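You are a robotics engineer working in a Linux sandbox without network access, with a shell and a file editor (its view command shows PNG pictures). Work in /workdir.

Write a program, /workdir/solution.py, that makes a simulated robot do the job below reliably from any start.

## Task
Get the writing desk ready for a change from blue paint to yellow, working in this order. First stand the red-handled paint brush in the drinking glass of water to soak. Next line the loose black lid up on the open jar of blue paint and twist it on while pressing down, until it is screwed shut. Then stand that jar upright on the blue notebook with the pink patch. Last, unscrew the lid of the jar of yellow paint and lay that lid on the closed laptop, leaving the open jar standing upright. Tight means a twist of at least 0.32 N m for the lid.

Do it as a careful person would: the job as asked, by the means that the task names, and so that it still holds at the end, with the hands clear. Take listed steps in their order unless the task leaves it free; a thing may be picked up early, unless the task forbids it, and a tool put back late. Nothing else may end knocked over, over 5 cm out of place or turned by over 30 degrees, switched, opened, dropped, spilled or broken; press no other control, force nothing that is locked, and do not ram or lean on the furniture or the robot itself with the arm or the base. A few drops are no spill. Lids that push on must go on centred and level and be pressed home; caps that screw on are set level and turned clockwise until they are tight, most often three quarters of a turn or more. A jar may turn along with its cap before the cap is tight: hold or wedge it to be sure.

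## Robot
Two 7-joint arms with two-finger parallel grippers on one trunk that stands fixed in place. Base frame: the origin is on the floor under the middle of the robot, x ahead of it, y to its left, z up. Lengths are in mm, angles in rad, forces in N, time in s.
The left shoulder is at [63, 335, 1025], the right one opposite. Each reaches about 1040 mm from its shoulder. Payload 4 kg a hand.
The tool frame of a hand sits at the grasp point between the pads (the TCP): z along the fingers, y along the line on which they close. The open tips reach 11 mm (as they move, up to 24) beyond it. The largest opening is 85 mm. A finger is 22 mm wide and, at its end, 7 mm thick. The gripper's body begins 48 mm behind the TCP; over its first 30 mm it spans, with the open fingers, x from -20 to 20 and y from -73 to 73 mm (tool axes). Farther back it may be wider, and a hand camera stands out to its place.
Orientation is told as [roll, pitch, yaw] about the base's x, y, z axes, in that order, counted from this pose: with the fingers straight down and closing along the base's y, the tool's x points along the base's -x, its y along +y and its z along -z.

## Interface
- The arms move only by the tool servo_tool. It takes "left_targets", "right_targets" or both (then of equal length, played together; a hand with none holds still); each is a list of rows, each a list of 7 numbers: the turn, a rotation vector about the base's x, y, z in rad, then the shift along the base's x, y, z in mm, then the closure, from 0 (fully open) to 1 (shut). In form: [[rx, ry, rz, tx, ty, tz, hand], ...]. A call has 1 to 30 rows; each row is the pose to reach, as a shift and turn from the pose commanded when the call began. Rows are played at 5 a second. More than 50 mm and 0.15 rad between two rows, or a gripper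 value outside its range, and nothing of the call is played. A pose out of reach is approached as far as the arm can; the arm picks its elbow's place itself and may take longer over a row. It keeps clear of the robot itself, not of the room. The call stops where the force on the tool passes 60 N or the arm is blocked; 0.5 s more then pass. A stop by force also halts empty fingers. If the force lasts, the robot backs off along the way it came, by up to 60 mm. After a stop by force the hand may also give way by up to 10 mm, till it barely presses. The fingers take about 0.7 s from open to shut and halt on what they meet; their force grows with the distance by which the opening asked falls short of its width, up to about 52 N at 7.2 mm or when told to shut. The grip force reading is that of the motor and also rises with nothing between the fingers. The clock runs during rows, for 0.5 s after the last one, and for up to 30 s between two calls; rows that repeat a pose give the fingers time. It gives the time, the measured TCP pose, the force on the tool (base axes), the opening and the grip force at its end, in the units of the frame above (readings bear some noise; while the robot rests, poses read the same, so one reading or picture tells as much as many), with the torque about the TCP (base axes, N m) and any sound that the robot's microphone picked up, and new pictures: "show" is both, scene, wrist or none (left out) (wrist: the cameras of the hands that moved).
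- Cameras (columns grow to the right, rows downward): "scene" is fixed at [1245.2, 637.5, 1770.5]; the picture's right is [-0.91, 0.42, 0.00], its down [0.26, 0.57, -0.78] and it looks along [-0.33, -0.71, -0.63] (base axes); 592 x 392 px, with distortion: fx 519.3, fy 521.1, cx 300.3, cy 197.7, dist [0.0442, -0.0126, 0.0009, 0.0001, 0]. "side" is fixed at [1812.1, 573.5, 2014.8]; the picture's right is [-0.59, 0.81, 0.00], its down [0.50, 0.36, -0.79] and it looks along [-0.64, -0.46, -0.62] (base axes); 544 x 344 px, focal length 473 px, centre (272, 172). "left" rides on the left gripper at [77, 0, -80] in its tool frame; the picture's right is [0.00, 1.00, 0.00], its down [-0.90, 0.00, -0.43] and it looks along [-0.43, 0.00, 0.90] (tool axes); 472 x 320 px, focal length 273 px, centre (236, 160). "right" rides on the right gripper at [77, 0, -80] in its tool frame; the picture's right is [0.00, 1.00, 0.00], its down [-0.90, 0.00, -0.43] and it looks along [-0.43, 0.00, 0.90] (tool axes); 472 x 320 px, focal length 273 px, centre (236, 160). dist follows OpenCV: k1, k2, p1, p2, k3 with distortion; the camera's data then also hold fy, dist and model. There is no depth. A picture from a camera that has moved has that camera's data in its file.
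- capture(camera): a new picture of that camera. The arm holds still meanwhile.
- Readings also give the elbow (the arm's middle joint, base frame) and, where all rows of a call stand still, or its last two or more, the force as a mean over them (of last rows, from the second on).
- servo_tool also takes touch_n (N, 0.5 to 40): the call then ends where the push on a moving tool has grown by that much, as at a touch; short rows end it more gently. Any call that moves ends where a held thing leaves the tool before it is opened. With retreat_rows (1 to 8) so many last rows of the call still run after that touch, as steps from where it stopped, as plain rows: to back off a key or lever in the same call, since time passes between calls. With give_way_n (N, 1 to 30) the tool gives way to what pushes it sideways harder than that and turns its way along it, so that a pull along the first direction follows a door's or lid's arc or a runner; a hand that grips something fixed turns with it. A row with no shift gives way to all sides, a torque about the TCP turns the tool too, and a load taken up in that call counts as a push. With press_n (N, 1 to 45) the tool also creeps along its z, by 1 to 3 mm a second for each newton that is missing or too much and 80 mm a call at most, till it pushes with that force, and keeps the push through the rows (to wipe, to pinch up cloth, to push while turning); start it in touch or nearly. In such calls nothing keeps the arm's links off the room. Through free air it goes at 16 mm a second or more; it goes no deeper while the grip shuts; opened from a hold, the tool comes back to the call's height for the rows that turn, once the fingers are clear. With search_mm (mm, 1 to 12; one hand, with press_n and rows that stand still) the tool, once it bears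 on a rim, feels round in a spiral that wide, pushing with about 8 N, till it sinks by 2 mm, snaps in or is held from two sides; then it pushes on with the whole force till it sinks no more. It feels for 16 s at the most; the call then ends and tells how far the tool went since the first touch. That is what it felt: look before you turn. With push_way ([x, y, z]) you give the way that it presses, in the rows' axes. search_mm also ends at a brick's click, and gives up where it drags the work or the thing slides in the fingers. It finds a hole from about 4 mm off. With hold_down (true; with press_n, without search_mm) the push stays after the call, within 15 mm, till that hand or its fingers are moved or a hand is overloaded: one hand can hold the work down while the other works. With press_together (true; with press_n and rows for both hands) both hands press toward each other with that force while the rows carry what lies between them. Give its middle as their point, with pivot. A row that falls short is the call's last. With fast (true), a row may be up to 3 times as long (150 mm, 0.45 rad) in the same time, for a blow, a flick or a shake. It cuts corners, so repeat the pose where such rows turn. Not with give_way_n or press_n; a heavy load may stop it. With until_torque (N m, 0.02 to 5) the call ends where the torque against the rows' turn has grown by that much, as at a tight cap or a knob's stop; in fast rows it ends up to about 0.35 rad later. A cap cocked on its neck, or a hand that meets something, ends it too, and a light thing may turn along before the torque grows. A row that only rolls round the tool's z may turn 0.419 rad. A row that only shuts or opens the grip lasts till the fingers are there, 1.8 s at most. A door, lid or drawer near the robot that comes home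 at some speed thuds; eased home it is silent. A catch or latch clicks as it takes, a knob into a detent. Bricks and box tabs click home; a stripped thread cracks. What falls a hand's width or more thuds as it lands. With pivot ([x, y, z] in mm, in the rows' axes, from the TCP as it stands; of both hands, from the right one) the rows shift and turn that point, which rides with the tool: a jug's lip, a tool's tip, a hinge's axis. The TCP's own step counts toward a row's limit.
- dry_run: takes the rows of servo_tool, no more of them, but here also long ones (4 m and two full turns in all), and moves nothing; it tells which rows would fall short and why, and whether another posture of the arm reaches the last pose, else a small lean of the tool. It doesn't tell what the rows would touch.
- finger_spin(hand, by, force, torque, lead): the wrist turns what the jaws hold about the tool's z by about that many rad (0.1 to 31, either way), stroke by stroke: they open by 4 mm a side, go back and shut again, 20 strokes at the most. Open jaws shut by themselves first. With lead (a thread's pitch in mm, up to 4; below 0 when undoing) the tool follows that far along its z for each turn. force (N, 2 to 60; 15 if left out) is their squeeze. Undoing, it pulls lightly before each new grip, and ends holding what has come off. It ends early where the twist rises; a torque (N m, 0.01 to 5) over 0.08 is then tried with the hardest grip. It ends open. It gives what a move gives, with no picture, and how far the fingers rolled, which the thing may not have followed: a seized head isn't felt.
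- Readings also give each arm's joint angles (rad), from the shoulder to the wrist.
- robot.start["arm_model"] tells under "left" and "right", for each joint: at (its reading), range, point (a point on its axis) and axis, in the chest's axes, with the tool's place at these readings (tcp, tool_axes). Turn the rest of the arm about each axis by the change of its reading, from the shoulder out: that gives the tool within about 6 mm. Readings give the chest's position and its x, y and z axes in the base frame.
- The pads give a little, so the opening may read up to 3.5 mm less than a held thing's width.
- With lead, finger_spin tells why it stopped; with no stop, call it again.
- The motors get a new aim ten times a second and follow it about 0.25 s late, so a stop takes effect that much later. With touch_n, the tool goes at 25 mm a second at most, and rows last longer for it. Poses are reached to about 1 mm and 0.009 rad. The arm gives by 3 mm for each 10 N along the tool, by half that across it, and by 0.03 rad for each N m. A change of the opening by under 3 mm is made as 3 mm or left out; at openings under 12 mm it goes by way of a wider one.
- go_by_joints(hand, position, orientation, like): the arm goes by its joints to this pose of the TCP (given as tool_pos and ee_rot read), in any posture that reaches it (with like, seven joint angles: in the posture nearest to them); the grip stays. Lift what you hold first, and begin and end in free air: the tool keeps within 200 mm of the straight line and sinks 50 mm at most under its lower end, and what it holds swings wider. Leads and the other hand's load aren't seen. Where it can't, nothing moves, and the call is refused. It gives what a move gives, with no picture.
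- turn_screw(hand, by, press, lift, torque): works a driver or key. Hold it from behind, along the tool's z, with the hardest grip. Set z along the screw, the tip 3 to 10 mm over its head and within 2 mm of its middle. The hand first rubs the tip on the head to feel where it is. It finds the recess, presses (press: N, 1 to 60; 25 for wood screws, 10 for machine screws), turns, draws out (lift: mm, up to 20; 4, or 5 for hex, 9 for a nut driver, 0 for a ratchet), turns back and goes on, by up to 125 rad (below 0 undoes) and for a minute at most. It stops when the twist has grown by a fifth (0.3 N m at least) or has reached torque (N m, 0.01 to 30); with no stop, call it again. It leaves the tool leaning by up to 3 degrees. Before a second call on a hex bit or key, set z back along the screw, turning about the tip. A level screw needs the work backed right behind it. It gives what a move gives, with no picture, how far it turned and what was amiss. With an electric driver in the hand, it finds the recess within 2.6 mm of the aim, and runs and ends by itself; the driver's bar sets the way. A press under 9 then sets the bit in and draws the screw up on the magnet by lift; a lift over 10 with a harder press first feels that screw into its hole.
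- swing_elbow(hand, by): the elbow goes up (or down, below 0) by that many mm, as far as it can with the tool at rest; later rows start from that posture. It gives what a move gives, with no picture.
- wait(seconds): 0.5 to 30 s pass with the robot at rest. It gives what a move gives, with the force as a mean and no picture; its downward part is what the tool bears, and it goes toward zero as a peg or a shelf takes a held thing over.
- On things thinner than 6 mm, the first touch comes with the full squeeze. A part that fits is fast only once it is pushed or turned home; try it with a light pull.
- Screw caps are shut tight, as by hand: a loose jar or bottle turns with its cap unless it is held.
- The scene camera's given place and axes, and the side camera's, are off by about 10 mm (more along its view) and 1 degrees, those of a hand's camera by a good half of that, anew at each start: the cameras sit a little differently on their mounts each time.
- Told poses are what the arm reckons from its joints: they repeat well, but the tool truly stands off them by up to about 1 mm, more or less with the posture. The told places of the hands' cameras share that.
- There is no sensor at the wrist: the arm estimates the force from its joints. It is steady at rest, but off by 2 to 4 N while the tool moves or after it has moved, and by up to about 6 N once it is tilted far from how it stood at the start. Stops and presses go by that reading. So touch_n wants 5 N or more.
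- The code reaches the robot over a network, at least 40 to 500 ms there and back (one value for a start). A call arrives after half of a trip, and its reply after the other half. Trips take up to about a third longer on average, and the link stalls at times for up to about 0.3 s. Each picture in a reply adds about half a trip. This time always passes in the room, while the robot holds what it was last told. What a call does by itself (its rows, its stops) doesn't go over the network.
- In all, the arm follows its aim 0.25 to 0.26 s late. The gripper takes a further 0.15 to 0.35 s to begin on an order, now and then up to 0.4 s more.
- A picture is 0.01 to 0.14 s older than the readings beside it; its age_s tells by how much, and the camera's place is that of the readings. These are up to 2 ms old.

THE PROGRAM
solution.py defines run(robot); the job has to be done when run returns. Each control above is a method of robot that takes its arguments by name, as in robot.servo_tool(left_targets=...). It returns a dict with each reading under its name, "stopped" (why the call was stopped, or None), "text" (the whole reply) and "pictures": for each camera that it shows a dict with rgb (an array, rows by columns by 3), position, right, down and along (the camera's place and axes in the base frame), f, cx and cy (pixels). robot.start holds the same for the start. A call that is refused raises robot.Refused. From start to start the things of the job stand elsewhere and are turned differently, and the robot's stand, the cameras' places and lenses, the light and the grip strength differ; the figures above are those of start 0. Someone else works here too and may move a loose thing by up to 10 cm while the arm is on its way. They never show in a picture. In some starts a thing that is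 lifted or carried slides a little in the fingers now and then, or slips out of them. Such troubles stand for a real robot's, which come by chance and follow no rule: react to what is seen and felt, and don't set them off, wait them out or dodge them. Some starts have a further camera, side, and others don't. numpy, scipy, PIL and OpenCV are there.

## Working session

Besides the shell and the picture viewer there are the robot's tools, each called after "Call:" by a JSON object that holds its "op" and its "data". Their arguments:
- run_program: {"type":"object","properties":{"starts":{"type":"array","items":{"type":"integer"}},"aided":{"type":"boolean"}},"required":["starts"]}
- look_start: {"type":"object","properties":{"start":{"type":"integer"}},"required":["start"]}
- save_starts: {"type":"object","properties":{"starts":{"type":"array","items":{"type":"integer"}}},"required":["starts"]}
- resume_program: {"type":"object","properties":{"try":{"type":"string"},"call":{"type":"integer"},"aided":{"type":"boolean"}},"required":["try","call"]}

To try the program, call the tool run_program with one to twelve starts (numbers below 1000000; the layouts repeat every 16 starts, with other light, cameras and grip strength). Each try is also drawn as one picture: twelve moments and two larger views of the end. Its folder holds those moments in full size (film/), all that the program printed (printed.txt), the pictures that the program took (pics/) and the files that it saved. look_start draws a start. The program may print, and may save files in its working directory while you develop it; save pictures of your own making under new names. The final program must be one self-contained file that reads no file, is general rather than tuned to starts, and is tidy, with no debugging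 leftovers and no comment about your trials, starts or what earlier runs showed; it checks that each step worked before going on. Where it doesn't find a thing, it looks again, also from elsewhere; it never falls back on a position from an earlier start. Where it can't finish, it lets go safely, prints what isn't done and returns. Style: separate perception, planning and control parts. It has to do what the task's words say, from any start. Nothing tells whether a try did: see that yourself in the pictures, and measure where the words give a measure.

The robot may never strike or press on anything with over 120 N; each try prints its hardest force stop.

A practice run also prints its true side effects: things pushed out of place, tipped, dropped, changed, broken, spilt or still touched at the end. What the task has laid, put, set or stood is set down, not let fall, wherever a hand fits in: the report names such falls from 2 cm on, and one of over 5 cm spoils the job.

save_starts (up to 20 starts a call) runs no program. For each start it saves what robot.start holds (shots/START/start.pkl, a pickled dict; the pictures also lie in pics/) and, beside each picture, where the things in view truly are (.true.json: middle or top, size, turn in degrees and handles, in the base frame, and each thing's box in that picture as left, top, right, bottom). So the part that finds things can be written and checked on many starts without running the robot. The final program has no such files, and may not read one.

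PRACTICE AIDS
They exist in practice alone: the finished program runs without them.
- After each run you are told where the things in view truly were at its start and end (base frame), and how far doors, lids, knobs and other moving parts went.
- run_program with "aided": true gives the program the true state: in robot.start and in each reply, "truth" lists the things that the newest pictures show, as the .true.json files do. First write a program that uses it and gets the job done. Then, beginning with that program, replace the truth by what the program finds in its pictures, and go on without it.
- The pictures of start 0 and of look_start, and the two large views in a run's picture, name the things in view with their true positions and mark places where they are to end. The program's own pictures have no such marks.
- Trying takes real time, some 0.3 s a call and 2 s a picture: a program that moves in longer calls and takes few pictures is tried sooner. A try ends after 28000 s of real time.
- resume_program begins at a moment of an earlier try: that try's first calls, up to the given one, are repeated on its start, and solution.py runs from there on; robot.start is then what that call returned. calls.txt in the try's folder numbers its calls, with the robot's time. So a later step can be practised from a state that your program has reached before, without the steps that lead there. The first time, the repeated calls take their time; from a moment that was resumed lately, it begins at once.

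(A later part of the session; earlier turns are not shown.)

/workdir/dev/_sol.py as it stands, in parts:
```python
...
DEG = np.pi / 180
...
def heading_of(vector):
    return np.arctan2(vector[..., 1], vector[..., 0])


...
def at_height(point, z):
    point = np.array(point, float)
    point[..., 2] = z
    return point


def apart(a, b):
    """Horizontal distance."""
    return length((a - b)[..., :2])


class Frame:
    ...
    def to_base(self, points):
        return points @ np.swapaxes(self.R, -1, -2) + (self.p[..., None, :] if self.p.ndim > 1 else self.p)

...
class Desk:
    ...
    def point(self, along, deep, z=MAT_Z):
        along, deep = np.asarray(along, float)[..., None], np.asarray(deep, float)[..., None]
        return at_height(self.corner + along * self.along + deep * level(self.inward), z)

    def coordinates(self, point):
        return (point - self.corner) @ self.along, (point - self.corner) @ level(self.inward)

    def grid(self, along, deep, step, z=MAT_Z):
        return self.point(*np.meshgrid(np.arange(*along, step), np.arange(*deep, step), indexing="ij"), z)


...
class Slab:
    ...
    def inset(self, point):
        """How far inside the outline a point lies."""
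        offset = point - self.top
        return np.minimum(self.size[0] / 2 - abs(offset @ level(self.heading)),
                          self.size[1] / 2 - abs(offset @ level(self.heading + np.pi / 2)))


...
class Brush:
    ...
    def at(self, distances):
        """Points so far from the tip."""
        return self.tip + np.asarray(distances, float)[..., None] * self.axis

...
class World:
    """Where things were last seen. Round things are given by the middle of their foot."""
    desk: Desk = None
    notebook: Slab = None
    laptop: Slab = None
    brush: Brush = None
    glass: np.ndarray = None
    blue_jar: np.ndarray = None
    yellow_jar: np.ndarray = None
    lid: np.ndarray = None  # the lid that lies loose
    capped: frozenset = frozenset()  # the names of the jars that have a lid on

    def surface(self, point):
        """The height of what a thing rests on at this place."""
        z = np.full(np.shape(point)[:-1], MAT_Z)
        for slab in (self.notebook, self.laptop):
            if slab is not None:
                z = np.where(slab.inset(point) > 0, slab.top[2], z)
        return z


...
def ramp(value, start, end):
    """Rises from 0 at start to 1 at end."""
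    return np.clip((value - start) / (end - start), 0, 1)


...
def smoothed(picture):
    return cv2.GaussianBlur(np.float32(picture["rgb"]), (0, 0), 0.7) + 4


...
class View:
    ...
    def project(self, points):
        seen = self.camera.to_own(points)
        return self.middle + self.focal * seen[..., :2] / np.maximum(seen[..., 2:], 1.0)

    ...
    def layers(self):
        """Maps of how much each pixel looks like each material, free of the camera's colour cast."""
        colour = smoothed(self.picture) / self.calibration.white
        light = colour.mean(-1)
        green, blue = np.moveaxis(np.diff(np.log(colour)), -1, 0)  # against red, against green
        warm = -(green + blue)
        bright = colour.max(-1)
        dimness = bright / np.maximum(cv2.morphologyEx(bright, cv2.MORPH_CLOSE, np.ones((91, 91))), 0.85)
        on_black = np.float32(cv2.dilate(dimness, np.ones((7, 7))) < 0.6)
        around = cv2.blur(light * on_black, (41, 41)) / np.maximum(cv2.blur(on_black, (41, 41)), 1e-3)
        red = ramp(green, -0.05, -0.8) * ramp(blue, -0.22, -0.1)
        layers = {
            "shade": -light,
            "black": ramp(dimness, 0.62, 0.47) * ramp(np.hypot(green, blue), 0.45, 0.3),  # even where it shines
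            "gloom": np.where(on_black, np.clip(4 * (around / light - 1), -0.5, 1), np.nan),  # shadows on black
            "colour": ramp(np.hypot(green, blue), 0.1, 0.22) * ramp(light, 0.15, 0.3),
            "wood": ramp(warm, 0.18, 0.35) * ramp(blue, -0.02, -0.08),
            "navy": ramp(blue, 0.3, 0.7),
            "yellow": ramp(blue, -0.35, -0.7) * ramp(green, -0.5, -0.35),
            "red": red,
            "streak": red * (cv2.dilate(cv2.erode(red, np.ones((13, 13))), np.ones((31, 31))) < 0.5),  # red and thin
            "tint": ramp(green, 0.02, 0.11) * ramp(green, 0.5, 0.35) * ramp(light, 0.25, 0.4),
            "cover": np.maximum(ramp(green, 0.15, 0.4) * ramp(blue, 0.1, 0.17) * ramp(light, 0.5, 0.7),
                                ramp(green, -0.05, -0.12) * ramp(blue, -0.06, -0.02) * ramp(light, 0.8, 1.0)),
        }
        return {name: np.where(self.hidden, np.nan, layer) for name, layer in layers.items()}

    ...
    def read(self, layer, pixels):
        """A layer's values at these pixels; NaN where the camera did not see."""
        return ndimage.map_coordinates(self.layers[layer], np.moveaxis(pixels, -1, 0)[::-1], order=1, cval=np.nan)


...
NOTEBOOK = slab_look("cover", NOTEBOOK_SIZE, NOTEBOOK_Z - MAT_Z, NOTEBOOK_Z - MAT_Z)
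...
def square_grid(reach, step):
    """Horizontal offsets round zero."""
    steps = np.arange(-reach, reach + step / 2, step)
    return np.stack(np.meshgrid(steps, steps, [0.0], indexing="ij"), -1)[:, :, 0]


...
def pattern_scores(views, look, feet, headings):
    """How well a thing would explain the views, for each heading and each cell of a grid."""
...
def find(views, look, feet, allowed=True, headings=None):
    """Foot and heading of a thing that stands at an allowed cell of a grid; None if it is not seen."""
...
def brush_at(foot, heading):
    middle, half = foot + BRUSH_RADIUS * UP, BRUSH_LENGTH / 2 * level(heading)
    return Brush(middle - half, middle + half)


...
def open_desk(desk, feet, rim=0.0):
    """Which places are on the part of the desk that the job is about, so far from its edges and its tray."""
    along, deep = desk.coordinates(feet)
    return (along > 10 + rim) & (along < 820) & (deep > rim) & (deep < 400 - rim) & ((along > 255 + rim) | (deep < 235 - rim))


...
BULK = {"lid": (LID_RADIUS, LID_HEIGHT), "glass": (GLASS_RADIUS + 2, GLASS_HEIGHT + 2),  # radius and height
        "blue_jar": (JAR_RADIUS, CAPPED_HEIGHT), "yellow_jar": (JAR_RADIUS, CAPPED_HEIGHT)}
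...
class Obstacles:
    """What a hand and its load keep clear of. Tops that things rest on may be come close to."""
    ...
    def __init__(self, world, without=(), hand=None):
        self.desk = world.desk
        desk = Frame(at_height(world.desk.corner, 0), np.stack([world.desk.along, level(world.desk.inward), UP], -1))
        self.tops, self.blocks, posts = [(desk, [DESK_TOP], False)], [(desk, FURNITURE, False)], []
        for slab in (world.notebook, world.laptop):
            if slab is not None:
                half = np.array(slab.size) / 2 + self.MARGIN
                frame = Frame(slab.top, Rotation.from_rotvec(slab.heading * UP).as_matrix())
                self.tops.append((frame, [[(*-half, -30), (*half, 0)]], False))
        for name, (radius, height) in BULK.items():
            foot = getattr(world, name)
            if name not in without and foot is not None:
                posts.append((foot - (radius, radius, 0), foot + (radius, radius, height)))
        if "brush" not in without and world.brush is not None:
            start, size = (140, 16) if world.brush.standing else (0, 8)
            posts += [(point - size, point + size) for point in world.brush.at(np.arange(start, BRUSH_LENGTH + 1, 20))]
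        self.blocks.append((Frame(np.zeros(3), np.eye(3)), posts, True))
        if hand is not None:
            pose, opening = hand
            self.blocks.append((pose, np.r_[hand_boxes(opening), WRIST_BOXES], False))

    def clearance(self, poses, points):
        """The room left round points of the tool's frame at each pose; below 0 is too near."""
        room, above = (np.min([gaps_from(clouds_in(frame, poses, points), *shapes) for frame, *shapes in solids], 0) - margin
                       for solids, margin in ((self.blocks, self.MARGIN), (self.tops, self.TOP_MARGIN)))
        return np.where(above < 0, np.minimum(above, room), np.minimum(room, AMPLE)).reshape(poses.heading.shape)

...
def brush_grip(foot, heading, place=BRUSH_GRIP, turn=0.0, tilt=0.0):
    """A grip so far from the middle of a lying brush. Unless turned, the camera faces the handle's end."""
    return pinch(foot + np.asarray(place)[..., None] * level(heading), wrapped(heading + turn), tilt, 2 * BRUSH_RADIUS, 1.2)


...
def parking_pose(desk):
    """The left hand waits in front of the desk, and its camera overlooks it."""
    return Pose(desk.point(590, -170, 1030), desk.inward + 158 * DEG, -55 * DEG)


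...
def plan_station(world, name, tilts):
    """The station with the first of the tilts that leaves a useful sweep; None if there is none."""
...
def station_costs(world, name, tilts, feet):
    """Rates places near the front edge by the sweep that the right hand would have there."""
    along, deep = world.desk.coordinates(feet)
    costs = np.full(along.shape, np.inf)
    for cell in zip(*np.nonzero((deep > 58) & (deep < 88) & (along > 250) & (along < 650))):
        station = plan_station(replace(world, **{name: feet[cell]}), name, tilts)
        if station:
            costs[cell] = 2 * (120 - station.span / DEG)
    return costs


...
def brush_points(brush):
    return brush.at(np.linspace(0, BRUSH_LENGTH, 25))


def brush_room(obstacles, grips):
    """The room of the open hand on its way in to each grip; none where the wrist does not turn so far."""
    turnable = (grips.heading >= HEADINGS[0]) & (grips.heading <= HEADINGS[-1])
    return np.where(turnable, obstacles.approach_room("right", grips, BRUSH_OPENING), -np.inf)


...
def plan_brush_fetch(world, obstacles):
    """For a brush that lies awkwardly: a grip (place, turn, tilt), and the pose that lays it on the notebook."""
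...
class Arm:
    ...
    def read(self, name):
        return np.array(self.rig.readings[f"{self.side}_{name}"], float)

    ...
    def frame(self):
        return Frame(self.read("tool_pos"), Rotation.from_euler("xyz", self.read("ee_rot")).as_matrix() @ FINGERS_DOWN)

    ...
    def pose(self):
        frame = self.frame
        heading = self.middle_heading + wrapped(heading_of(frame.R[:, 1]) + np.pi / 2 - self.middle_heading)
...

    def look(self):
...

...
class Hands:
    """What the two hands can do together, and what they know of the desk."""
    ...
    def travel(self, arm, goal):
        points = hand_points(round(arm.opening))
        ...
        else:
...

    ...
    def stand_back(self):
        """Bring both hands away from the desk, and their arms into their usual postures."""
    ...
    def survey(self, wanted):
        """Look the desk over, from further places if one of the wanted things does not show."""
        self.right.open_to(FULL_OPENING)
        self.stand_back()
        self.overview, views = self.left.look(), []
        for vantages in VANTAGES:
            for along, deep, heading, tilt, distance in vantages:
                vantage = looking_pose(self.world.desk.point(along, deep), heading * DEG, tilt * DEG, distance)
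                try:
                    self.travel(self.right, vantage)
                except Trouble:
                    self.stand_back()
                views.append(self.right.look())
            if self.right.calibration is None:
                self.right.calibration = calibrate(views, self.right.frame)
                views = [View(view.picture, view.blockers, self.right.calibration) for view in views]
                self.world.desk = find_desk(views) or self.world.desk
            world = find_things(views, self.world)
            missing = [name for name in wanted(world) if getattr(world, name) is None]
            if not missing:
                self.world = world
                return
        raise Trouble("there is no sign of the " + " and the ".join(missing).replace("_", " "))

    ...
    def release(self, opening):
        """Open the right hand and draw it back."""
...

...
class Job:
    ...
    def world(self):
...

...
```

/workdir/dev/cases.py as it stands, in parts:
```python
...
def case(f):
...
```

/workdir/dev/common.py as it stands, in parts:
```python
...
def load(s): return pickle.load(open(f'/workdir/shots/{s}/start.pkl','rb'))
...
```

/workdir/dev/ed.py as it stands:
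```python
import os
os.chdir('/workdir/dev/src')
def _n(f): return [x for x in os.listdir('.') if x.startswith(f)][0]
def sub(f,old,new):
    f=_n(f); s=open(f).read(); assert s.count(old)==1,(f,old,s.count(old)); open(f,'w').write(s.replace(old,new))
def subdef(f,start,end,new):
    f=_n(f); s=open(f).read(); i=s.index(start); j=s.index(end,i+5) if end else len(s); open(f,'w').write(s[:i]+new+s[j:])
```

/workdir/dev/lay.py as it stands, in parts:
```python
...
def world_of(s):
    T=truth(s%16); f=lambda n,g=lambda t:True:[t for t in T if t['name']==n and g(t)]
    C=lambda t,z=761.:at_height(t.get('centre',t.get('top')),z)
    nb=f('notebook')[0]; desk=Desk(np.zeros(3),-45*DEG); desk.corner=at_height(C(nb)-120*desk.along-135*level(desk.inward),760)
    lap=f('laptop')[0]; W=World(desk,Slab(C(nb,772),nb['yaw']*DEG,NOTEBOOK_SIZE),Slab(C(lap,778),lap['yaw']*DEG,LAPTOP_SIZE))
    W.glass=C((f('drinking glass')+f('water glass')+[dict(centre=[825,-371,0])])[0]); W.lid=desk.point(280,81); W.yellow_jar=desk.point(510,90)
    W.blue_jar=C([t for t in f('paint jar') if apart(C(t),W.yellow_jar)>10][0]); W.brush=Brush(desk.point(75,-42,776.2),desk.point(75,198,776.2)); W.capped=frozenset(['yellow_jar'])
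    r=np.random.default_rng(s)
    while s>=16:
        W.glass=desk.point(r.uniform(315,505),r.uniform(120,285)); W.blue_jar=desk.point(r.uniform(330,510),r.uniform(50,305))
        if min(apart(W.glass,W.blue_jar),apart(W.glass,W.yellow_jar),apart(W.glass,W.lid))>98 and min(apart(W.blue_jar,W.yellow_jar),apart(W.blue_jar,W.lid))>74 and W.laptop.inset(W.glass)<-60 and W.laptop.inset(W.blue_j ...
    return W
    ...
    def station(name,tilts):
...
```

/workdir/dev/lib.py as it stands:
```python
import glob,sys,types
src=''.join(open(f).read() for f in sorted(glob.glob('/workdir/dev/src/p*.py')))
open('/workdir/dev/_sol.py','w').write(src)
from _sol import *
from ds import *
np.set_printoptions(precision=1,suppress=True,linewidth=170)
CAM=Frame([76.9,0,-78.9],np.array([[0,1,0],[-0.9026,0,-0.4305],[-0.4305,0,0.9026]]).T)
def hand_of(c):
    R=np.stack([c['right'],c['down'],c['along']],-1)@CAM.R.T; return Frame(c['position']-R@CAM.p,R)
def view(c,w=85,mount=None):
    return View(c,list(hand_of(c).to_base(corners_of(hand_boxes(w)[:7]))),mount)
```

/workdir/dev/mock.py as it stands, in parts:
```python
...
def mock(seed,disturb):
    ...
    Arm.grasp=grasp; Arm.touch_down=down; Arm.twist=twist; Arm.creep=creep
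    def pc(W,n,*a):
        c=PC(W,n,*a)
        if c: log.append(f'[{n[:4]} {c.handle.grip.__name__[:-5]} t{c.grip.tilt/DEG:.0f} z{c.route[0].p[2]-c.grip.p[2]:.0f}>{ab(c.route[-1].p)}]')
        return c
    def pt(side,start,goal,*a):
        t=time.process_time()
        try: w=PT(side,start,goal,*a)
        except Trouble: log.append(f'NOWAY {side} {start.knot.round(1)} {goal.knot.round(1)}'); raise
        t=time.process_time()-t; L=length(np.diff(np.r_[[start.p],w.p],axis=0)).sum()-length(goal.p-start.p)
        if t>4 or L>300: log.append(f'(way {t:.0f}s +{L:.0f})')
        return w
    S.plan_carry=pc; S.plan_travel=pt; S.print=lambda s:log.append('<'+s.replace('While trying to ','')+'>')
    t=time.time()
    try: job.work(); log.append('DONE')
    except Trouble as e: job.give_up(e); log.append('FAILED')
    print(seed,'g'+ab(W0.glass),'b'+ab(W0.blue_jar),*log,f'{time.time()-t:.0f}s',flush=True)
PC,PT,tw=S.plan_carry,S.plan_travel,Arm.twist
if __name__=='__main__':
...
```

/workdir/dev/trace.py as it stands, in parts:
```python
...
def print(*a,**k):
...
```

View /workdir/view/a.png

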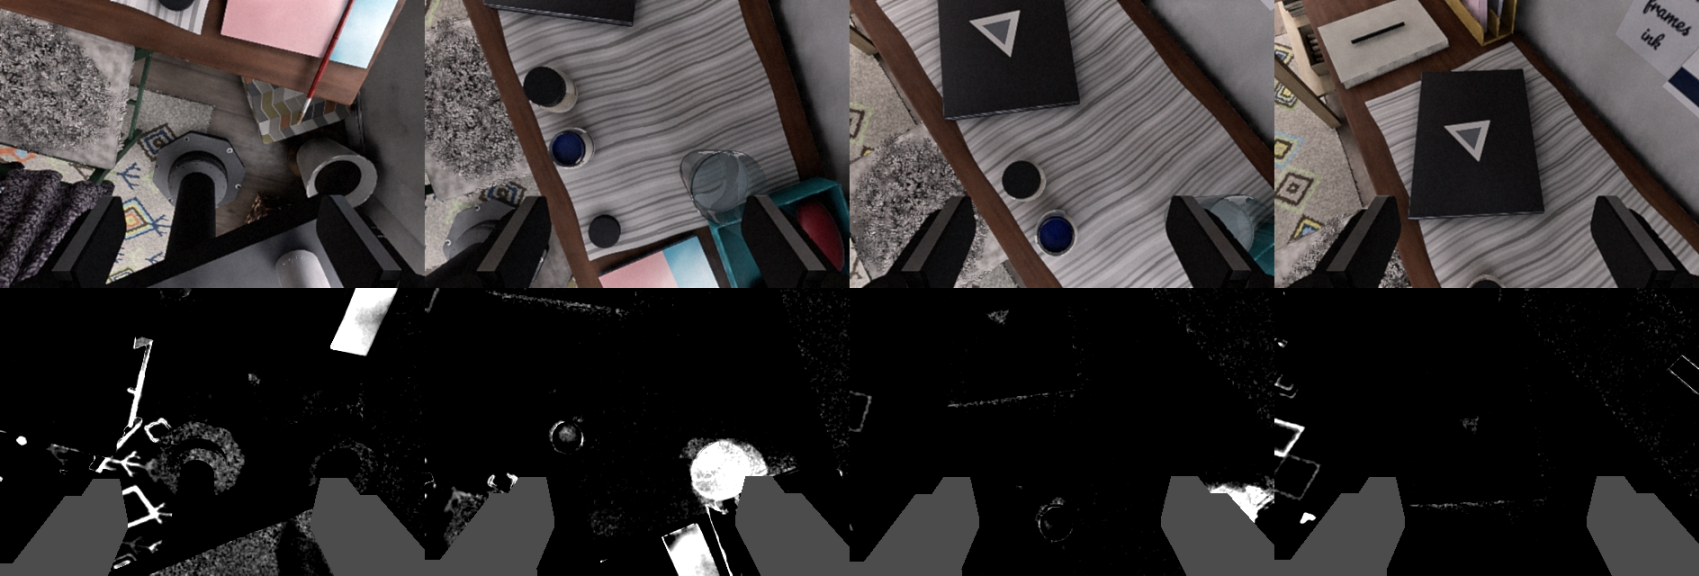

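```bash
cd /workdir/dev; export OMP_NUM_THREADS=1 OPENBLAS_NUM_THREADS=1; cat > t23.py <<'E'
from cases import *
from lay import world_of
import glob,re
IN=[];OUT=[]
for f in sorted(glob.glob('/workdir/runs/0[123]*/survey01.pkl')):
    s=int(re.search(r'start(\d+)',f)[1]); c=case(f); W=world_of(s); nb=W.notebook
    G=nb.top+square_grid(170,4); ins=nb.inset(G); far=apart(G[...,None,:],brush_points(W.brush)).min(-1)>14
    for v in c['views']:
        col=smoothed(v.picture)/v.calibration.white; g,b=np.moveaxis(np.diff(np.log(col)),-1,0)
        v.layers.update(g=np.where(v.hidden,np.nan,g),b=b,l=col.mean(-1),sat=v.picture['rgb'].max(-1)*1.)
        for out,m,z in((IN,(ins>6)&far,772),(OUT,(ins<-7)&(ins>-24)&far,761)):
            p=v.project(at_height(G[m],z)); X=np.stack([v.read(k,p) for k in('g','b','l','cover')],-1); out.append(X[np.isfinite(X).all(1)])
IN=np.concatenate(IN);OUT=np.concatenate(OUT); print(len(IN),len(OUT),IN[:,3].mean(),OUT[:,3].mean())
def im(X,i,j,ri,rj):
    H=np.histogram2d(X[:,j],X[:,i],(300,400),(rj,ri))[0][::-1]; return np.uint8(np.log1p(H)/np.log1p(H.max())*255)
rows=[]
for i,j,ri,rj in((0,1,(-.8,1.2),(-.5,.5)),(0,2,(-.8,1.2),(0,2.5)),(1,2,(-.5,.5),(0,2.5))):
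    a=np.dstack([im(IN[IN[:,3]<.5],i,j,ri,rj),im(IN,i,j,ri,rj),im(OUT,i,j,ri,rj)]).copy()
    for x in np.arange(-.8,1.2,.1):
        u=int((x-ri[0])/(ri[1]-ri[0])*400)
        if 0<=u<400: a[290 if abs(x)>.01 else 0:,u]=150
    for y in np.arange(-.5,2.5,.1 if j==1 else .25):
        u=299-int((y-rj[0])/(rj[1]-rj[0])*300)
        if 0<=u<300: a[u,:10 if abs(y-(j==2))>.01 else 400]=150
    rows.append(a)
cv2.imwrite('/workdir/view/a.png',np.hstack(rows))
E
python3 t23.py; cat /tmp/m1.txt
```

```text
132325 74244 0.69554126 0.14011757
0 g(385,153) b(345,296) [blue jar t12 z41>(345,73)] [blue jar t20 z12>(345,60)] lean-44 [blue jar t8 z35>(120,115)] [lid lid t6 z23>(328,74)] [lid lid t48 z101>(604,306)] DONE 27s
1 g(450,202) b(424,299) [blue neck t20 z12>(367,72)] lean-36 [blue jar t0 z35>(117,117)] [lid lid t36 z22>(717,73)] DONE 10s
```

View /workdir/view/a.png

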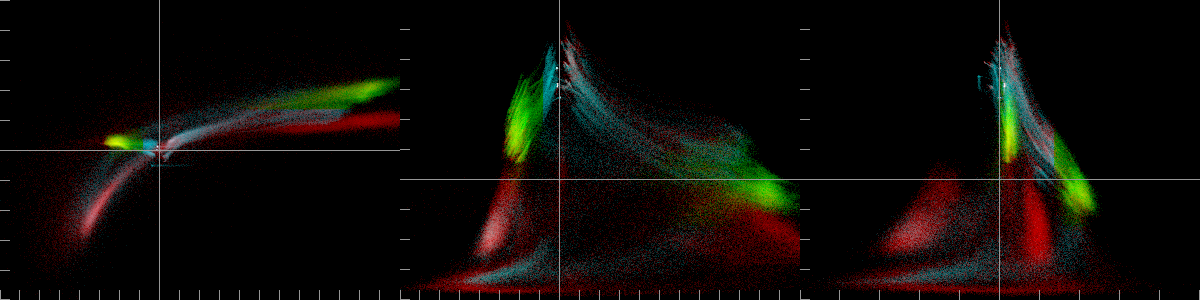

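```bash
cd /workdir/dev; export OMP_NUM_THREADS=1 OPENBLAS_NUM_THREADS=1; cat > t24.py <<'E'
from cases import *
from lay import world_of
import glob,re
for f in sorted(glob.glob('/workdir/runs/'+sys.argv[1]+'/survey0[147].pkl')):
    s=int(re.search(r'start(\d+)',f)[1]); c=case(f); W=world_of(s); nb=W.notebook; D=c['before'].desk
    G=D.grid((-100,500),(-100,460),4); S=pattern_scores(c['views'],NOTEBOOK,G,NOTEBOOK.headings); r=find(c['views'],NOTEBOOK,G)
    print(c['name'][9:].replace('survey',''),'%.2f'%S.max(),r and '%.0f h%.0f'%(apart(r[0],nb.top),r[1]/DEG),end=' | ')
E
python3 - <<'E'
from ed import *
sub('p2','''            "cover": np.maximum(ramp(green, 0.15, 0.4) * ramp(blue, 0.1, 0.17) * ramp(light, 0.5, 0.7),
                                ramp(green, -0.05, -0.12) * ramp(blue, -0.06, -0.02) * ramp(light, 0.8, 1.0)),''','''            "cover": np.max([ramp(green, 0.15, 0.4) * ramp(blue, 0.1, 0.17) * ramp(light, 0.5, 0.7),  # light blue
                             ramp(green, -0.05, -0.12) * ramp(blue, -0.06, -0.02) * ramp(light, 0.8, 1.0),  # pink
                             ramp(light + abs(green), 1.3, 1.5) * ramp(light, 0.85, 1.05)], 0),  # either, under the lamp''')
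sub('p5','''                try:
                    self.travel(self.right, vantage)
                except Trouble:
                    self.stand_back()
                views.append(self.right.look())''','''                self.travel(self.right, vantage)
                views.append(self.right.look())''')
E
python3 t24.py '0[123]*'; echo; cat /tmp/m1.txt
```

```text
0/01 0.95 1 h48 | 0/04 0.98 1 h48 | 0/07 0.97 1 h48 | 15/01 0.95 3 h48 | 15/04 0.98 3 h48 | 7/01 0.94 1 h48 | 7/04 0.80 1 h48 | 7/07 0.79 1 h48 | 0/01 0.95 1 h48 | 15/01 0.95 3 h48 | 15/04 0.98 2 h48 | 15/07 0.77 2 h48 | 7/01 0.94 1 h48 | 0/01 0.94 1 h48 | 0/04 0.98 1 h48 | 1/01 0.95 2 h48 | 1/04 0.89 2 h48 | 1/07 0.89 1 h48 | 10/01 0.95 1 h48 | 10/04 0.98 1 h48 | 10/07 0.80 1 h48 | 11/01 0.92 1 h48 | 11/04 0.96 1 h48 | 11/07 0.96 1 h48 | 3/01 0.95 1 h48 | 3/04 0.98 1 h48 | 3/07 0.98 1 h48 | 4/01 0.92 1 h48 | 4/04 0.85 1 h48 | 4/07 0.82 1 h48 | 7/01 0.94 1 h48 | 7/04 0.80 1 h48 | 9/01 0.94 2 h48 | 9/04 0.90 1 h48 | 9/07 0.89 2 h48 | 1010/01 0.95 2 h48 | 1010/04 0.93 105 h48 | 1010/07 0.74 105 h48 | 1029/01 0.95 1 h48 | 1029/04 0.73 1 h48 | 1046/01 0.95 2 h48 | 1046/04 0.77 1 h48 | 1064/01 0.94 1 h48 | 1064/04 0.98 1 h48 | 1084/01 0.90 2 h48 | 1084/04 0.72 1 h48 | 1101/01 0.94 2 h48 | 1101/04 0.75 1 h48 | 1118/01 0.94 2 h48 | 1118/04 0.98 2 h48 | 1118/07 0.97 2 h48 | 1135/01 0.94 0 h48 | 1135/04 0.72 0 h48 | 2002/01 0.95 2 h48 | 2002/04 0.95 2 h48 | 2021/01 0.95 2 h48 | 2036/01 0.95 3 h48 | 2057/01 0.96 0 h48 | 2057/04 0.85 1 h48 | 2057/07 0.86 1 h48 | 2065/01 0.96 1 h48 | 2092/01 0.95 3 h48 | 2092/04 0.82 3 h48 | 2092/07 0.81 3 h48 | 2110/01 0.95 1 h48 | 2127/01 0.93 1 h48 | 
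0 g(385,153) b(345,296) [blue jar t12 z41>(345,73)] [blue jar t20 z12>(345,60)] lean-44 [blue jar t8 z35>(120,115)] [lid lid t6 z23>(328,74)] [lid lid t48 z101>(604,306)] DONE 27s
1 g(450,202) b(424,299) [blue neck t20 z12>(367,72)] lean-36 [blue jar t0 z35>(117,117)] [lid lid t36 z22>(717,73)] DONE 10s
2 g(320,257) b(424,112) [blue jar t0 z12>(423,84)] lean-95 [blue jar t0 z35>(115,126)] [lid lid t36 z22>(660,171)] DONE 11s
3 g(441,265) b(420,73) lean7 [blue jar t0 z35>(113,115)] [lid lid t6 z22>(442,75)] [lid lid t36 z41>(718,142)] DONE 16s
4 g(330,207) b(404,303) [lid lid t0 z35>(153,81)] [glas glass t72 z12>(302,180)] [blue jar t28 z12>(378,80)] lean-39 [blue jar t0 z35>(126,106)] [lid lid t12 z22>(438,73)] [lid lid t44 z41>(672,141)] DONE 24s
5 g(330,269) b(333,160) [blue jar t8 z12>(361,76)] lean-36 [blue jar t0 z35>(123,119)] [lid lid t6 z22>(497,217)] DONE 18s
6 g(315,267) b(387,133) [blue jar t0 z12>(387,76)] lean-66 [blue jar t0 z35>(121,118)] [lid lid t30 z22>(647,129)] DONE 12s
7 g(319,184) b(361,51) lean-57 (way 0s +336) [blue jar t0 z35>(125,119)] [lid lid t24 z22>(493,257)] DONE 12s
8 g(337,201) b(430,149) [blue jar t8 z12>(387,80)] lean-28 [blue jar t0 z35>(121,118)] [lid lid t24 z22>(423,88)] [lid lid t24 z41>(605,144)] DONE 20s
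```

```bash
cd /workdir/dev; export OMP_NUM_THREADS=1 OPENBLAS_NUM_THREADS=1; sleep 20; tail -5 /tmp/m1.txt; python3 - <<'E'
from ed import *
sub('p1','''    capped: frozenset = frozenset()  # the names of the jars that have a lid on
''','''    capped: frozenset = frozenset()  # the names of the jars that have a lid on
    doubt: float = 0.0  # by so much more the places may be off, where they are only foreseen
''')
sub('p3','''        self.desk = world.desk
''','''        self.desk, self.margin = world.desk, self.MARGIN + world.doubt
''')
sub('p3','((self.blocks, self.MARGIN), (self.tops','((self.blocks, self.margin), (self.tops')
sub('p3','''        station = plan_station(replace(world, **{name: feet[cell]}), name, tilts)
        if station:
            costs[cell] = 2 * (120 - station.span / DEG)
''','''        foreseen = replace(world, **{name: feet[cell]})
        if plan_station(foreseen, name, tilts):
            sure = plan_station(replace(foreseen, doubt=3.0), name, tilts)
            costs[cell] = 2 * (120 - sure.span / DEG) if sure else 400
''')
E
sed -i "s/Slab(C(nb,772),nb\['yaw'\]\*DEG,NOTEBOOK_SIZE)/Slab(C(nb,772),(nb['yaw']-90)*DEG,NOTEBOOK_SIZE)/" lay.py
sed -i "s/log.append(f'(way {t:.0f}s +{L:.0f})')/log.append(f'(way {side[0]}{\"L\" if len(a)>2 else \"\"} {t:.0f}s +{L:.0f})')/" mock.py
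python3 -c "import lib"; (python3 mock.py -d 0 1 2 3 4 5 6 7 8 9 10 11 12 13 14 15 > /tmp/m1.txt 2>&1 &); timeout 520 python3 mock.py $(seq 16 35) > /tmp/m2.txt 2>&1; cat /tmp/m1.txt /tmp/m2.txt | cut -c1-600
```

```text
5 g(330,269) b(333,160) [blue jar t8 z12>(361,76)] lean-36 [blue jar t0 z35>(123,119)] [lid lid t6 z22>(497,217)] DONE 18s
6 g(315,267) b(387,133) [blue jar t0 z12>(387,76)] lean-66 [blue jar t0 z35>(121,118)] [lid lid t30 z22>(647,129)] DONE 12s
7 g(319,184) b(361,51) lean-57 (way 0s +336) [blue jar t0 z35>(125,119)] [lid lid t24 z22>(493,257)] DONE 12s
8 g(337,201) b(430,149) [blue jar t8 z12>(387,80)] lean-28 [blue jar t0 z35>(121,118)] [lid lid t24 z22>(423,88)] [lid lid t24 z41>(605,144)] DONE 20s
9 g(386,121) b(392,284) [lid lid t8 z35>(153,79)] [blue jar t24 z12>(266,74)] lean-36 [blue jar t0 z35>(124,114)] [lid lid t12 z79>(297,74)] [lid lid t48 z157>(712,86)] DONE 25s
0 g(385,153) b(345,296) [blue jar t12 z41>(345,58)] lean-56 DROP lid(283,69) <screw the lid onto the blue jar: the right hand was stopped: lost.> [blue jar t8 z35>(132,140)] [lid lid t6 z23>(316,76)] [lid lid t48 z101>(605,307)] DROP lid(605,208) <lay the yellow jar's lid on the laptop: the lid has slipped.> [lid lid t44 z41>(601,301)] DONE 49s
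1 g(450,202) b(424,299) [blue neck t20 z12>(368,72)] DROP blue_jar(353,313) <stand the brush in the glass: the blue jar has slipped.> [blue jar t20 z12>(368,76)] DROP blue_jar(310,185) <stand the brush in the glass: the blue jar has slipped.> [blue jar t8 z12>(366,87)] lean-34 [blue jar t0 z35>(130,130)] [lid lid t36 z22>(714,77)] DONE 22s
2 g(320,257) b(424,112) MOVED lid(355,111) [blue jar t0 z12>(437,70)] DROP brush(56,84)h-52 <stand the brush in the glass: the right hand was stopped: lost.> lean-66 [blue jar t0 z35>(129,128)] DROP blue_jar(435,73) <stand the blue jar on the notebook: the blue jar has slipped.> [blue jar t0 z35>(127,129)] [lid lid t36 z22>(687,126)] DONE 19s
3 g(441,265) b(420,73) DROP brush(322,236)h-20 <stand the brush in the glass: the right hand was stopped: lost.> DROP brush(301,220)h-4 <stand the brush in the glass: the right hand was stopped: lost.> lean2 [blue jar t0 z35>(139,130)] [lid lid t6 z22>(437,75)] [lid lid t36 z41>(714,129)] DONE 21s
4 g(330,207) b(404,303) [lid lid t0 z35>(153,123)] [glas glass t72 z12>(302,178)] [blue jar t28 z12>(376,67)] lean-54 [blue jar t0 z35>(140,137)] [lid lid t12 z22>(440,72)] [lid lid t56 z41>(699,163)] DROP lid(468,281) <lay the yellow jar's lid on the laptop: the lid has slipped.> [lid lid t48 z41>(686,151)] DROP lid(530,264) <lay the yellow jar's lid on the laptop: the lid has slipped.> [lid lid t48 z41>(691,148)] DONE 30s
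5 g(330,269) b(333,160) MOVED glass(385,295) [blue jar t0 z12>(361,77)] DROP brush(77,86)h-64 <stand the brush in the glass: the right hand was stopped: lost.> DROP brush(93,56)h-49 <stand the brush in the glass: the right hand was stopped: lost.> lean-14 [blue jar t0 z35>(138,131)] [lid lid t6 z22>(440,88)] [lid lid t8 z41>(509,228)] DONE 30s
6 g(315,267) b(387,133) [blue jar t0 z12>(388,77)] MOVED blue_jar(380,136) [blue jar t0 z12>(380,79)] DROP blue_jar(380,135) <stand the brush in the glass: the blue jar has slipped.> [blue jar t0 z12>(380,78)] DROP brush(60,106)h-56 <stand the brush in the glass: the right hand was stopped: lost.> <Stopping: too many attempts have failed.> <Not done: stand the brush in the glass; screw the lid onto the blue jar; stand the blue jar on the notebook; lay the yellow jar's lid on the laptop.> FAILED 14s
7 g(319,184) b(361,51) MOVED lid(290,29) [blue jar t0 z12>(375,65)] DROP brush(77,85)h-28 <stand the brush in the glass: the right hand was stopped: lost.> lean-41 [blue jar t0 z35>(139,137)] DROP blue_jar(143,130) <stand the blue jar on the notebook: the blue jar has slipped.> [lid lid t24 z22>(493,257)] DONE 13s
8 g(337,201) b(430,149) [blue jar t8 z12>(387,79)] DROP blue_jar(387,110) <stand the brush in the glass: the blue jar has slipped.> [blue jar t8 z12>(387,82)] MOVED yellow_jar(459,150) DROP brush(344,270)h6 <stand the brush in the glass: the brush lies out of reach.> <stand the brush in the glass: the brush lies out of reach.> <stand the brush in the glass: the brush lies out of reach.> <stand the brush in the glass: the brush lies out of reach.> <stand the brush in the glass: the brush lies out of reach.> <stand the brush in the glass: the brush lies out of reach.> <stand the brush in the gla
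9 g(386,121) b(392,284) [lid lid t0 z35>(153,123)] [blue jar t24 z12>(266,74)] DROP brush(85,78)h-16 <stand the brush in the glass: the right hand was stopped: lost.> DROP brush(98,95)h-14 <stand the brush in the glass: the right hand was stopped: lost.> <Stopping: too many attempts have failed.> <Not done: stand the brush in the glass; screw the lid onto the blue jar; stand the blue jar on the notebook; lay the yellow jar's lid on the laptop.> FAILED 17s
10 g(501,281) b(383,152) [blue jar t0 z12>(383,83)] DROP blue_jar(381,111) <stand the brush in the glass: the blue jar has slipped.> [blue jar t0 z12>(381,83)] DROP brush(60,89)h-29 <stand the brush in the glass: the right hand was stopped: lost.> lean-4 [blue jar t0 z35>(129,137)] [lid lid t6 z23>(440,88)] [lid lid t60 z101>(752,194)] DONE 19s
11 g(385,141) b(356,277) [blue jar t12 z41>(343,66)] MOVED lid(286,141) DROP brush(427,189)h-56 <stand the brush in the glass: the brush lies out of reach.> <stand the brush in the glass: the brush lies out of reach.> <stand the brush in the glass: the brush lies out of reach.> <stand the brush in the glass: the brush lies out of reach.> <stand the brush in the glass: the brush lies out of reach.> <stand the brush in the glass: the brush lies out of reach.> <stand the brush in the glass: the brush lies out of reach.> <stand the brush in the glass: the brush lies out of reach.> <stand the brush
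12 g(336,277) b(410,86) lean-54 MOVED lid(324,149) DROP lid(339,146) <screw the lid onto the blue jar: the right hand was stopped: lost.> [blue jar t0 z35>(129,128)] [lid lid t6 z22>(438,75)] [lid lid t48 z41>(698,210)] DROP lid(441,74) <lay the yellow jar's lid on the laptop: the lid has slipped.> [lid lid t48 z41>(700,210)] DONE 14s
13 g(335,281) b(503,164) MOVED lid(325,105) [blue jar t24 z12>(405,80)] DROP blue_jar(393,164) <stand the brush in the glass: the blue jar has slipped.> [blue jar t4 z12>(407,79)] DROP blue_jar(389,149) <stand the brush in the glass: the blue jar has slipped.> REACH REACH [blue jar t4 z12>(403,79)] lean-79 [blue jar t0 z35>(139,132)] [lid lid t36 z23>(646,113)] DONE 12s
14 g(361,250) b(503,254) [blue jar t16 z12>(378,85)] DROP blue_jar(503,213) <stand the brush in the glass: the blue jar has slipped.> MOVED blue_jar(440,165) [blue jar t4 z12>(384,81)] DROP blue_jar(400,138) <stand the brush in the glass: the blue jar has slipped.> [blue jar t8 z12>(399,82)] lean-30 [blue jar t0 z35>(133,136)] [lid lid t36 z23>(689,169)] DONE 18s
15 g(342,271) b(378,125) [blue jar t0 z12>(378,83)] DROP brush(87,65)h-68 <stand the brush in the glass: the right hand was stopped: lost.> DROP brush(406,254)h6 <stand the brush in the glass: the brush lies out of reach.> <stand the brush in the glass: the brush lies out of reach.> <stand the brush in the glass: the brush lies out of reach.> <stand the brush in the glass: the brush lies out of reach.> <stand the brush in the glass: the brush lies out of reach.> <stand the brush in the glass: the brush lies out of reach.> <stand the brush in the glass: the brush lies out of reach.> <stand the 
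16 g(341,183) b(468,155) [blue jar t8 z12>(413,85)] lean-42 [blue jar t0 z35>(132,140)] [lid lid t6 z22>(439,74)] [lid lid t44 z41>(591,292)] DONE 28s
17 g(489,254) b(402,101) [blue jar t0 z12>(402,74)] lean-22 [blue jar t0 z35>(138,132)] [lid lid t36 z22>(718,74)] DONE 18s
18 g(390,238) b(380,71) lean-18 [blue jar t0 z35>(142,125)] [lid lid t36 z22>(674,143)] DONE 14s
19 g(394,272) b(379,65) lean-10 [blue jar t0 z35>(127,133)] [lid lid t6 z22>(439,75)] [lid lid t36 z41>(715,142)] DONE 17s
20 g(392,131) b(347,301) [lid lid t0 z35>(154,122)] [blue jar t20 z12>(264,77)] lean-38 [blue jar t0 z35>(137,131)] [lid lid t18 z22>(297,79)] [lid lid t48 z101>(686,143)] DONE 22s
21 g(386,159) b(432,57) lean-50 [blue jar t8 z12>(419,70)] [blue jar t8 z35>(139,139)] [lid lid t6 z22>(493,215)] DONE 16s
22 g(324,211) b(439,62) lean-57 [blue jar t0 z35>(132,132)] [lid lid t30 z23>(643,131)] DONE 11s
23 g(410,138) b(353,233) [blue jar t4 z41>(340,65)] lean-42 [blue jar t8 z35>(128,135)] [lid lid t12 z22>(312,76)] [lid lid t60 z41>(539,326)] NOWAY right [ 908.7 -424.7  845.4    0.6    1. ] [ 520.  -355.  1030.    -0.5    0. ] <While looking the desk over: there is no free way for the right hand.> DONE 28s
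24 g(456,255) b(458,154) [blue jar t20 z12>(373,85)] lean-22 [blue jar t0 z35>(136,139)] [lid lid t24 z22>(422,89)] [lid lid t24 z41>(605,143)] DONE 17s
25 g(428,250) b(380,155) [blue jar t8 z12>(380,85)] lean-19 [blue jar t0 z35>(140,127)] [lid lid t12 z22>(437,77)] [lid lid t48 z41>(713,100)] DONE 12s
26 g(408,158) b(342,231) [blue jar t4 z12>(342,63)] lean-68 [blue jar t8 z35>(132,134)] [lid lid t12 z22>(310,117)] [lid lid t60 z101>(750,193)] DONE 17s
27 g(447,171) b(351,132) [blue jar t8 z12>(352,76)] lean-51 [blue jar t0 z35>(127,133)] [lid lid t30 z22>(675,87)] DONE 11s
28 g(324,174) b(487,292) [blue jar t28 z12>(389,68)] lean-22 [blue jar t0 z35>(138,127)] [lid lid t6 z22>(440,74)] [lid lid t40 z41>(673,184)] DONE 17s
29 g(324,203) b(423,117) [blue jar t4 z12>(423,76)] lean-77 [blue jar t0 z35>(130,133)] [lid lid t36 z22>(645,101)] DONE 11s
30 g(463,263) b(388,77) lean-9 [blue jar t0 z35>(137,134)] [lid lid t36 z23>(688,169)] DONE 11s
31 g(369,169) b(333,264) [blue neck t12 z101>(347,67)] REACH lean-32 [blue jar t8 z35>(139,138)] [lid lid t36 z22>(629,85)] [lid lid t36 z41>(519,267)] DONE 15s
32 g(430,269) b(331,167) [blue jar t0 z12>(373,82)] lean-11 [blue jar t0 z35>(134,136)] [lid lid t6 z22>(424,89)] [lid lid t48 z41>(615,307)] DONE 13s
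33 g(353,205) b(373,62) lean-11 [blue jar t0 z35>(133,133)] [lid lid t36 z22>(716,75)] DONE 9s
34 g(332,171) b(450,210) [blue jar t12 z12>(423,84)] lean-47 [blue jar t0 z35>(128,139)] [lid lid t36 z22>(660,169)] DONE 11s
35 g(379,195) b(498,291) [blue jar t20 z12>(414,82)] lean-26 [blue jar t8 z35>(134,140)] [lid lid t6 z22>(437,76)] [lid lid t44 z41>(741,170)] DONE 18s
```

```bash
cd /workdir/dev; export OMP_NUM_THREADS=1 OPENBLAS_NUM_THREADS=1; python3 - <<'E'
s=open('mock.py').read()
s=s.replace("    def pc(W,n,*a):","""    def release(H,o):
        if H.load and H.load.name=='brush' and H.right.holding and H.right.pose.p[2]<860:
            P=H.right.frame.to_base(H.load.points); m=at_height(P.mean(0),H.world.surface(P.mean(0))); H.world.brush=brush_at(m,heading_of(P[-1]-P[0])); log.append(f'laid{ab(m)}h{H.world.brush.heading/DEG:.0f}')
        REL(H,o)
    Hands.release=release
    def pc(W,n,*a):""").replace("PC,PT,tw=","REL=Hands.release; PC,PT,tw=")
s=s.replace("S.print=lambda s:log.append('<'+s.replace('While trying to ','')+'>')","S.print=lambda s:log.append('<'+s.split(': ')[-1][:44]+'>') if log.count('<'+s.split(': ')[-1][:44]+'>')<2 else 0")
open('mock.py','w').write(s)
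E
cat > t25.py <<'E'
from lay import *
r=np.random.default_rng(0); res=[]
for s in range(16):
    W=world_of(s); D=W.desk; park=(parking_pose(D),85); o=''
    if not plan_station(W,'blue_jar',[0.]): W.blue_jar=D.point(375,73) if s not in(0,9,11) else D.point(*((345,60) if s!=9 else (266,74)))
    if s==9: W.lid=D.point(153,123,772)
    n=0
    while n<8:
        t=r.uniform(0,1.1); m=W.brush.foot*(1-t)+W.glass*t+r.normal(0,35,3); m[2]=W.surface(m); b=brush_at(m,-25*DEG+r.normal(0,.6))
        if not(open_desk(D,m,20) and D.coordinates(b.at([0,240]))[1].max()<400 and all(apart(brush_points(b),getattr(W,k)).min()>BULK[k][0]+2 for k in BULK) and open_desk(D,b.at([240])).all()): continue
        n+=1; V=replace(W,brush=b); O=Obstacles(V,('brush',),park)
        if brush_room(O,brush_grip(b.foot,b.heading))>=0: o+=' .'; res.append(0); continue
        try: plan_brush_fetch(V,O); o+=' f'; res.append(1)
        except Trouble:
            P,T,L=np.meshgrid(np.arange(-100,101,20),np.add.outer([0,180],np.arange(-45,46,15))*DEG,np.arange(0,76,5)*DEG); R=brush_room(O,brush_grip(b.foot,b.heading,P,T,L))
            o+=' X(%d,%d)h%d[%d/%d]'%(*D.coordinates(m),b.heading/DEG,((R>=0)&(abs(P)<61)&(L<56*DEG)).sum(),(R>=0).sum()); res.append(2)
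    print(s,o)
print(np.bincount(res))
E
python3 t25.py
```

```text
0  X(442,162)h-68[0/0] . f f . . X(230,115)h-68[0/38] f
1  . . . f f . f .
2  f f f X(249,195)h-32[0/0] f X(179,209)h-3[123/238] f f
3  . . f . . f f f
4  X(296,247)h-6[0/0] X(255,204)h-5[0/0] X(254,191)h-27[0/0] X(224,209)h14[0/0] f . f .
5  X(232,188)h-29[0/0] f . X(266,209)h37[0/0] f . f .
6  X(247,203)h-35[0/0] . X(358,228)h17[8/55] . X(227,181)h-28[0/0] f . X(237,199)h-26[0/0]
7  f . X(371,207)h-35[0/2] f . . f .
8  f . . f X(270,155)h51[47/47] f f .
9  f X(319,94)h-35[18/175] . X(344,157)h14[0/0] f f X(228,154)h-28[0/0] f
10  f f . f f f f f
11  . X(452,141)h-9[0/5] f f f . f f
12  f f . . . f . X(252,192)h-37[26/26]
13  . f . . f . f .
14  . f . X(380,314)h16[0/1] f f f f
15  . X(307,210)h43[0/0] f f X(218,189)h-7[246/405] X(321,318)h16[0/0] . f
[44 59 25]
```

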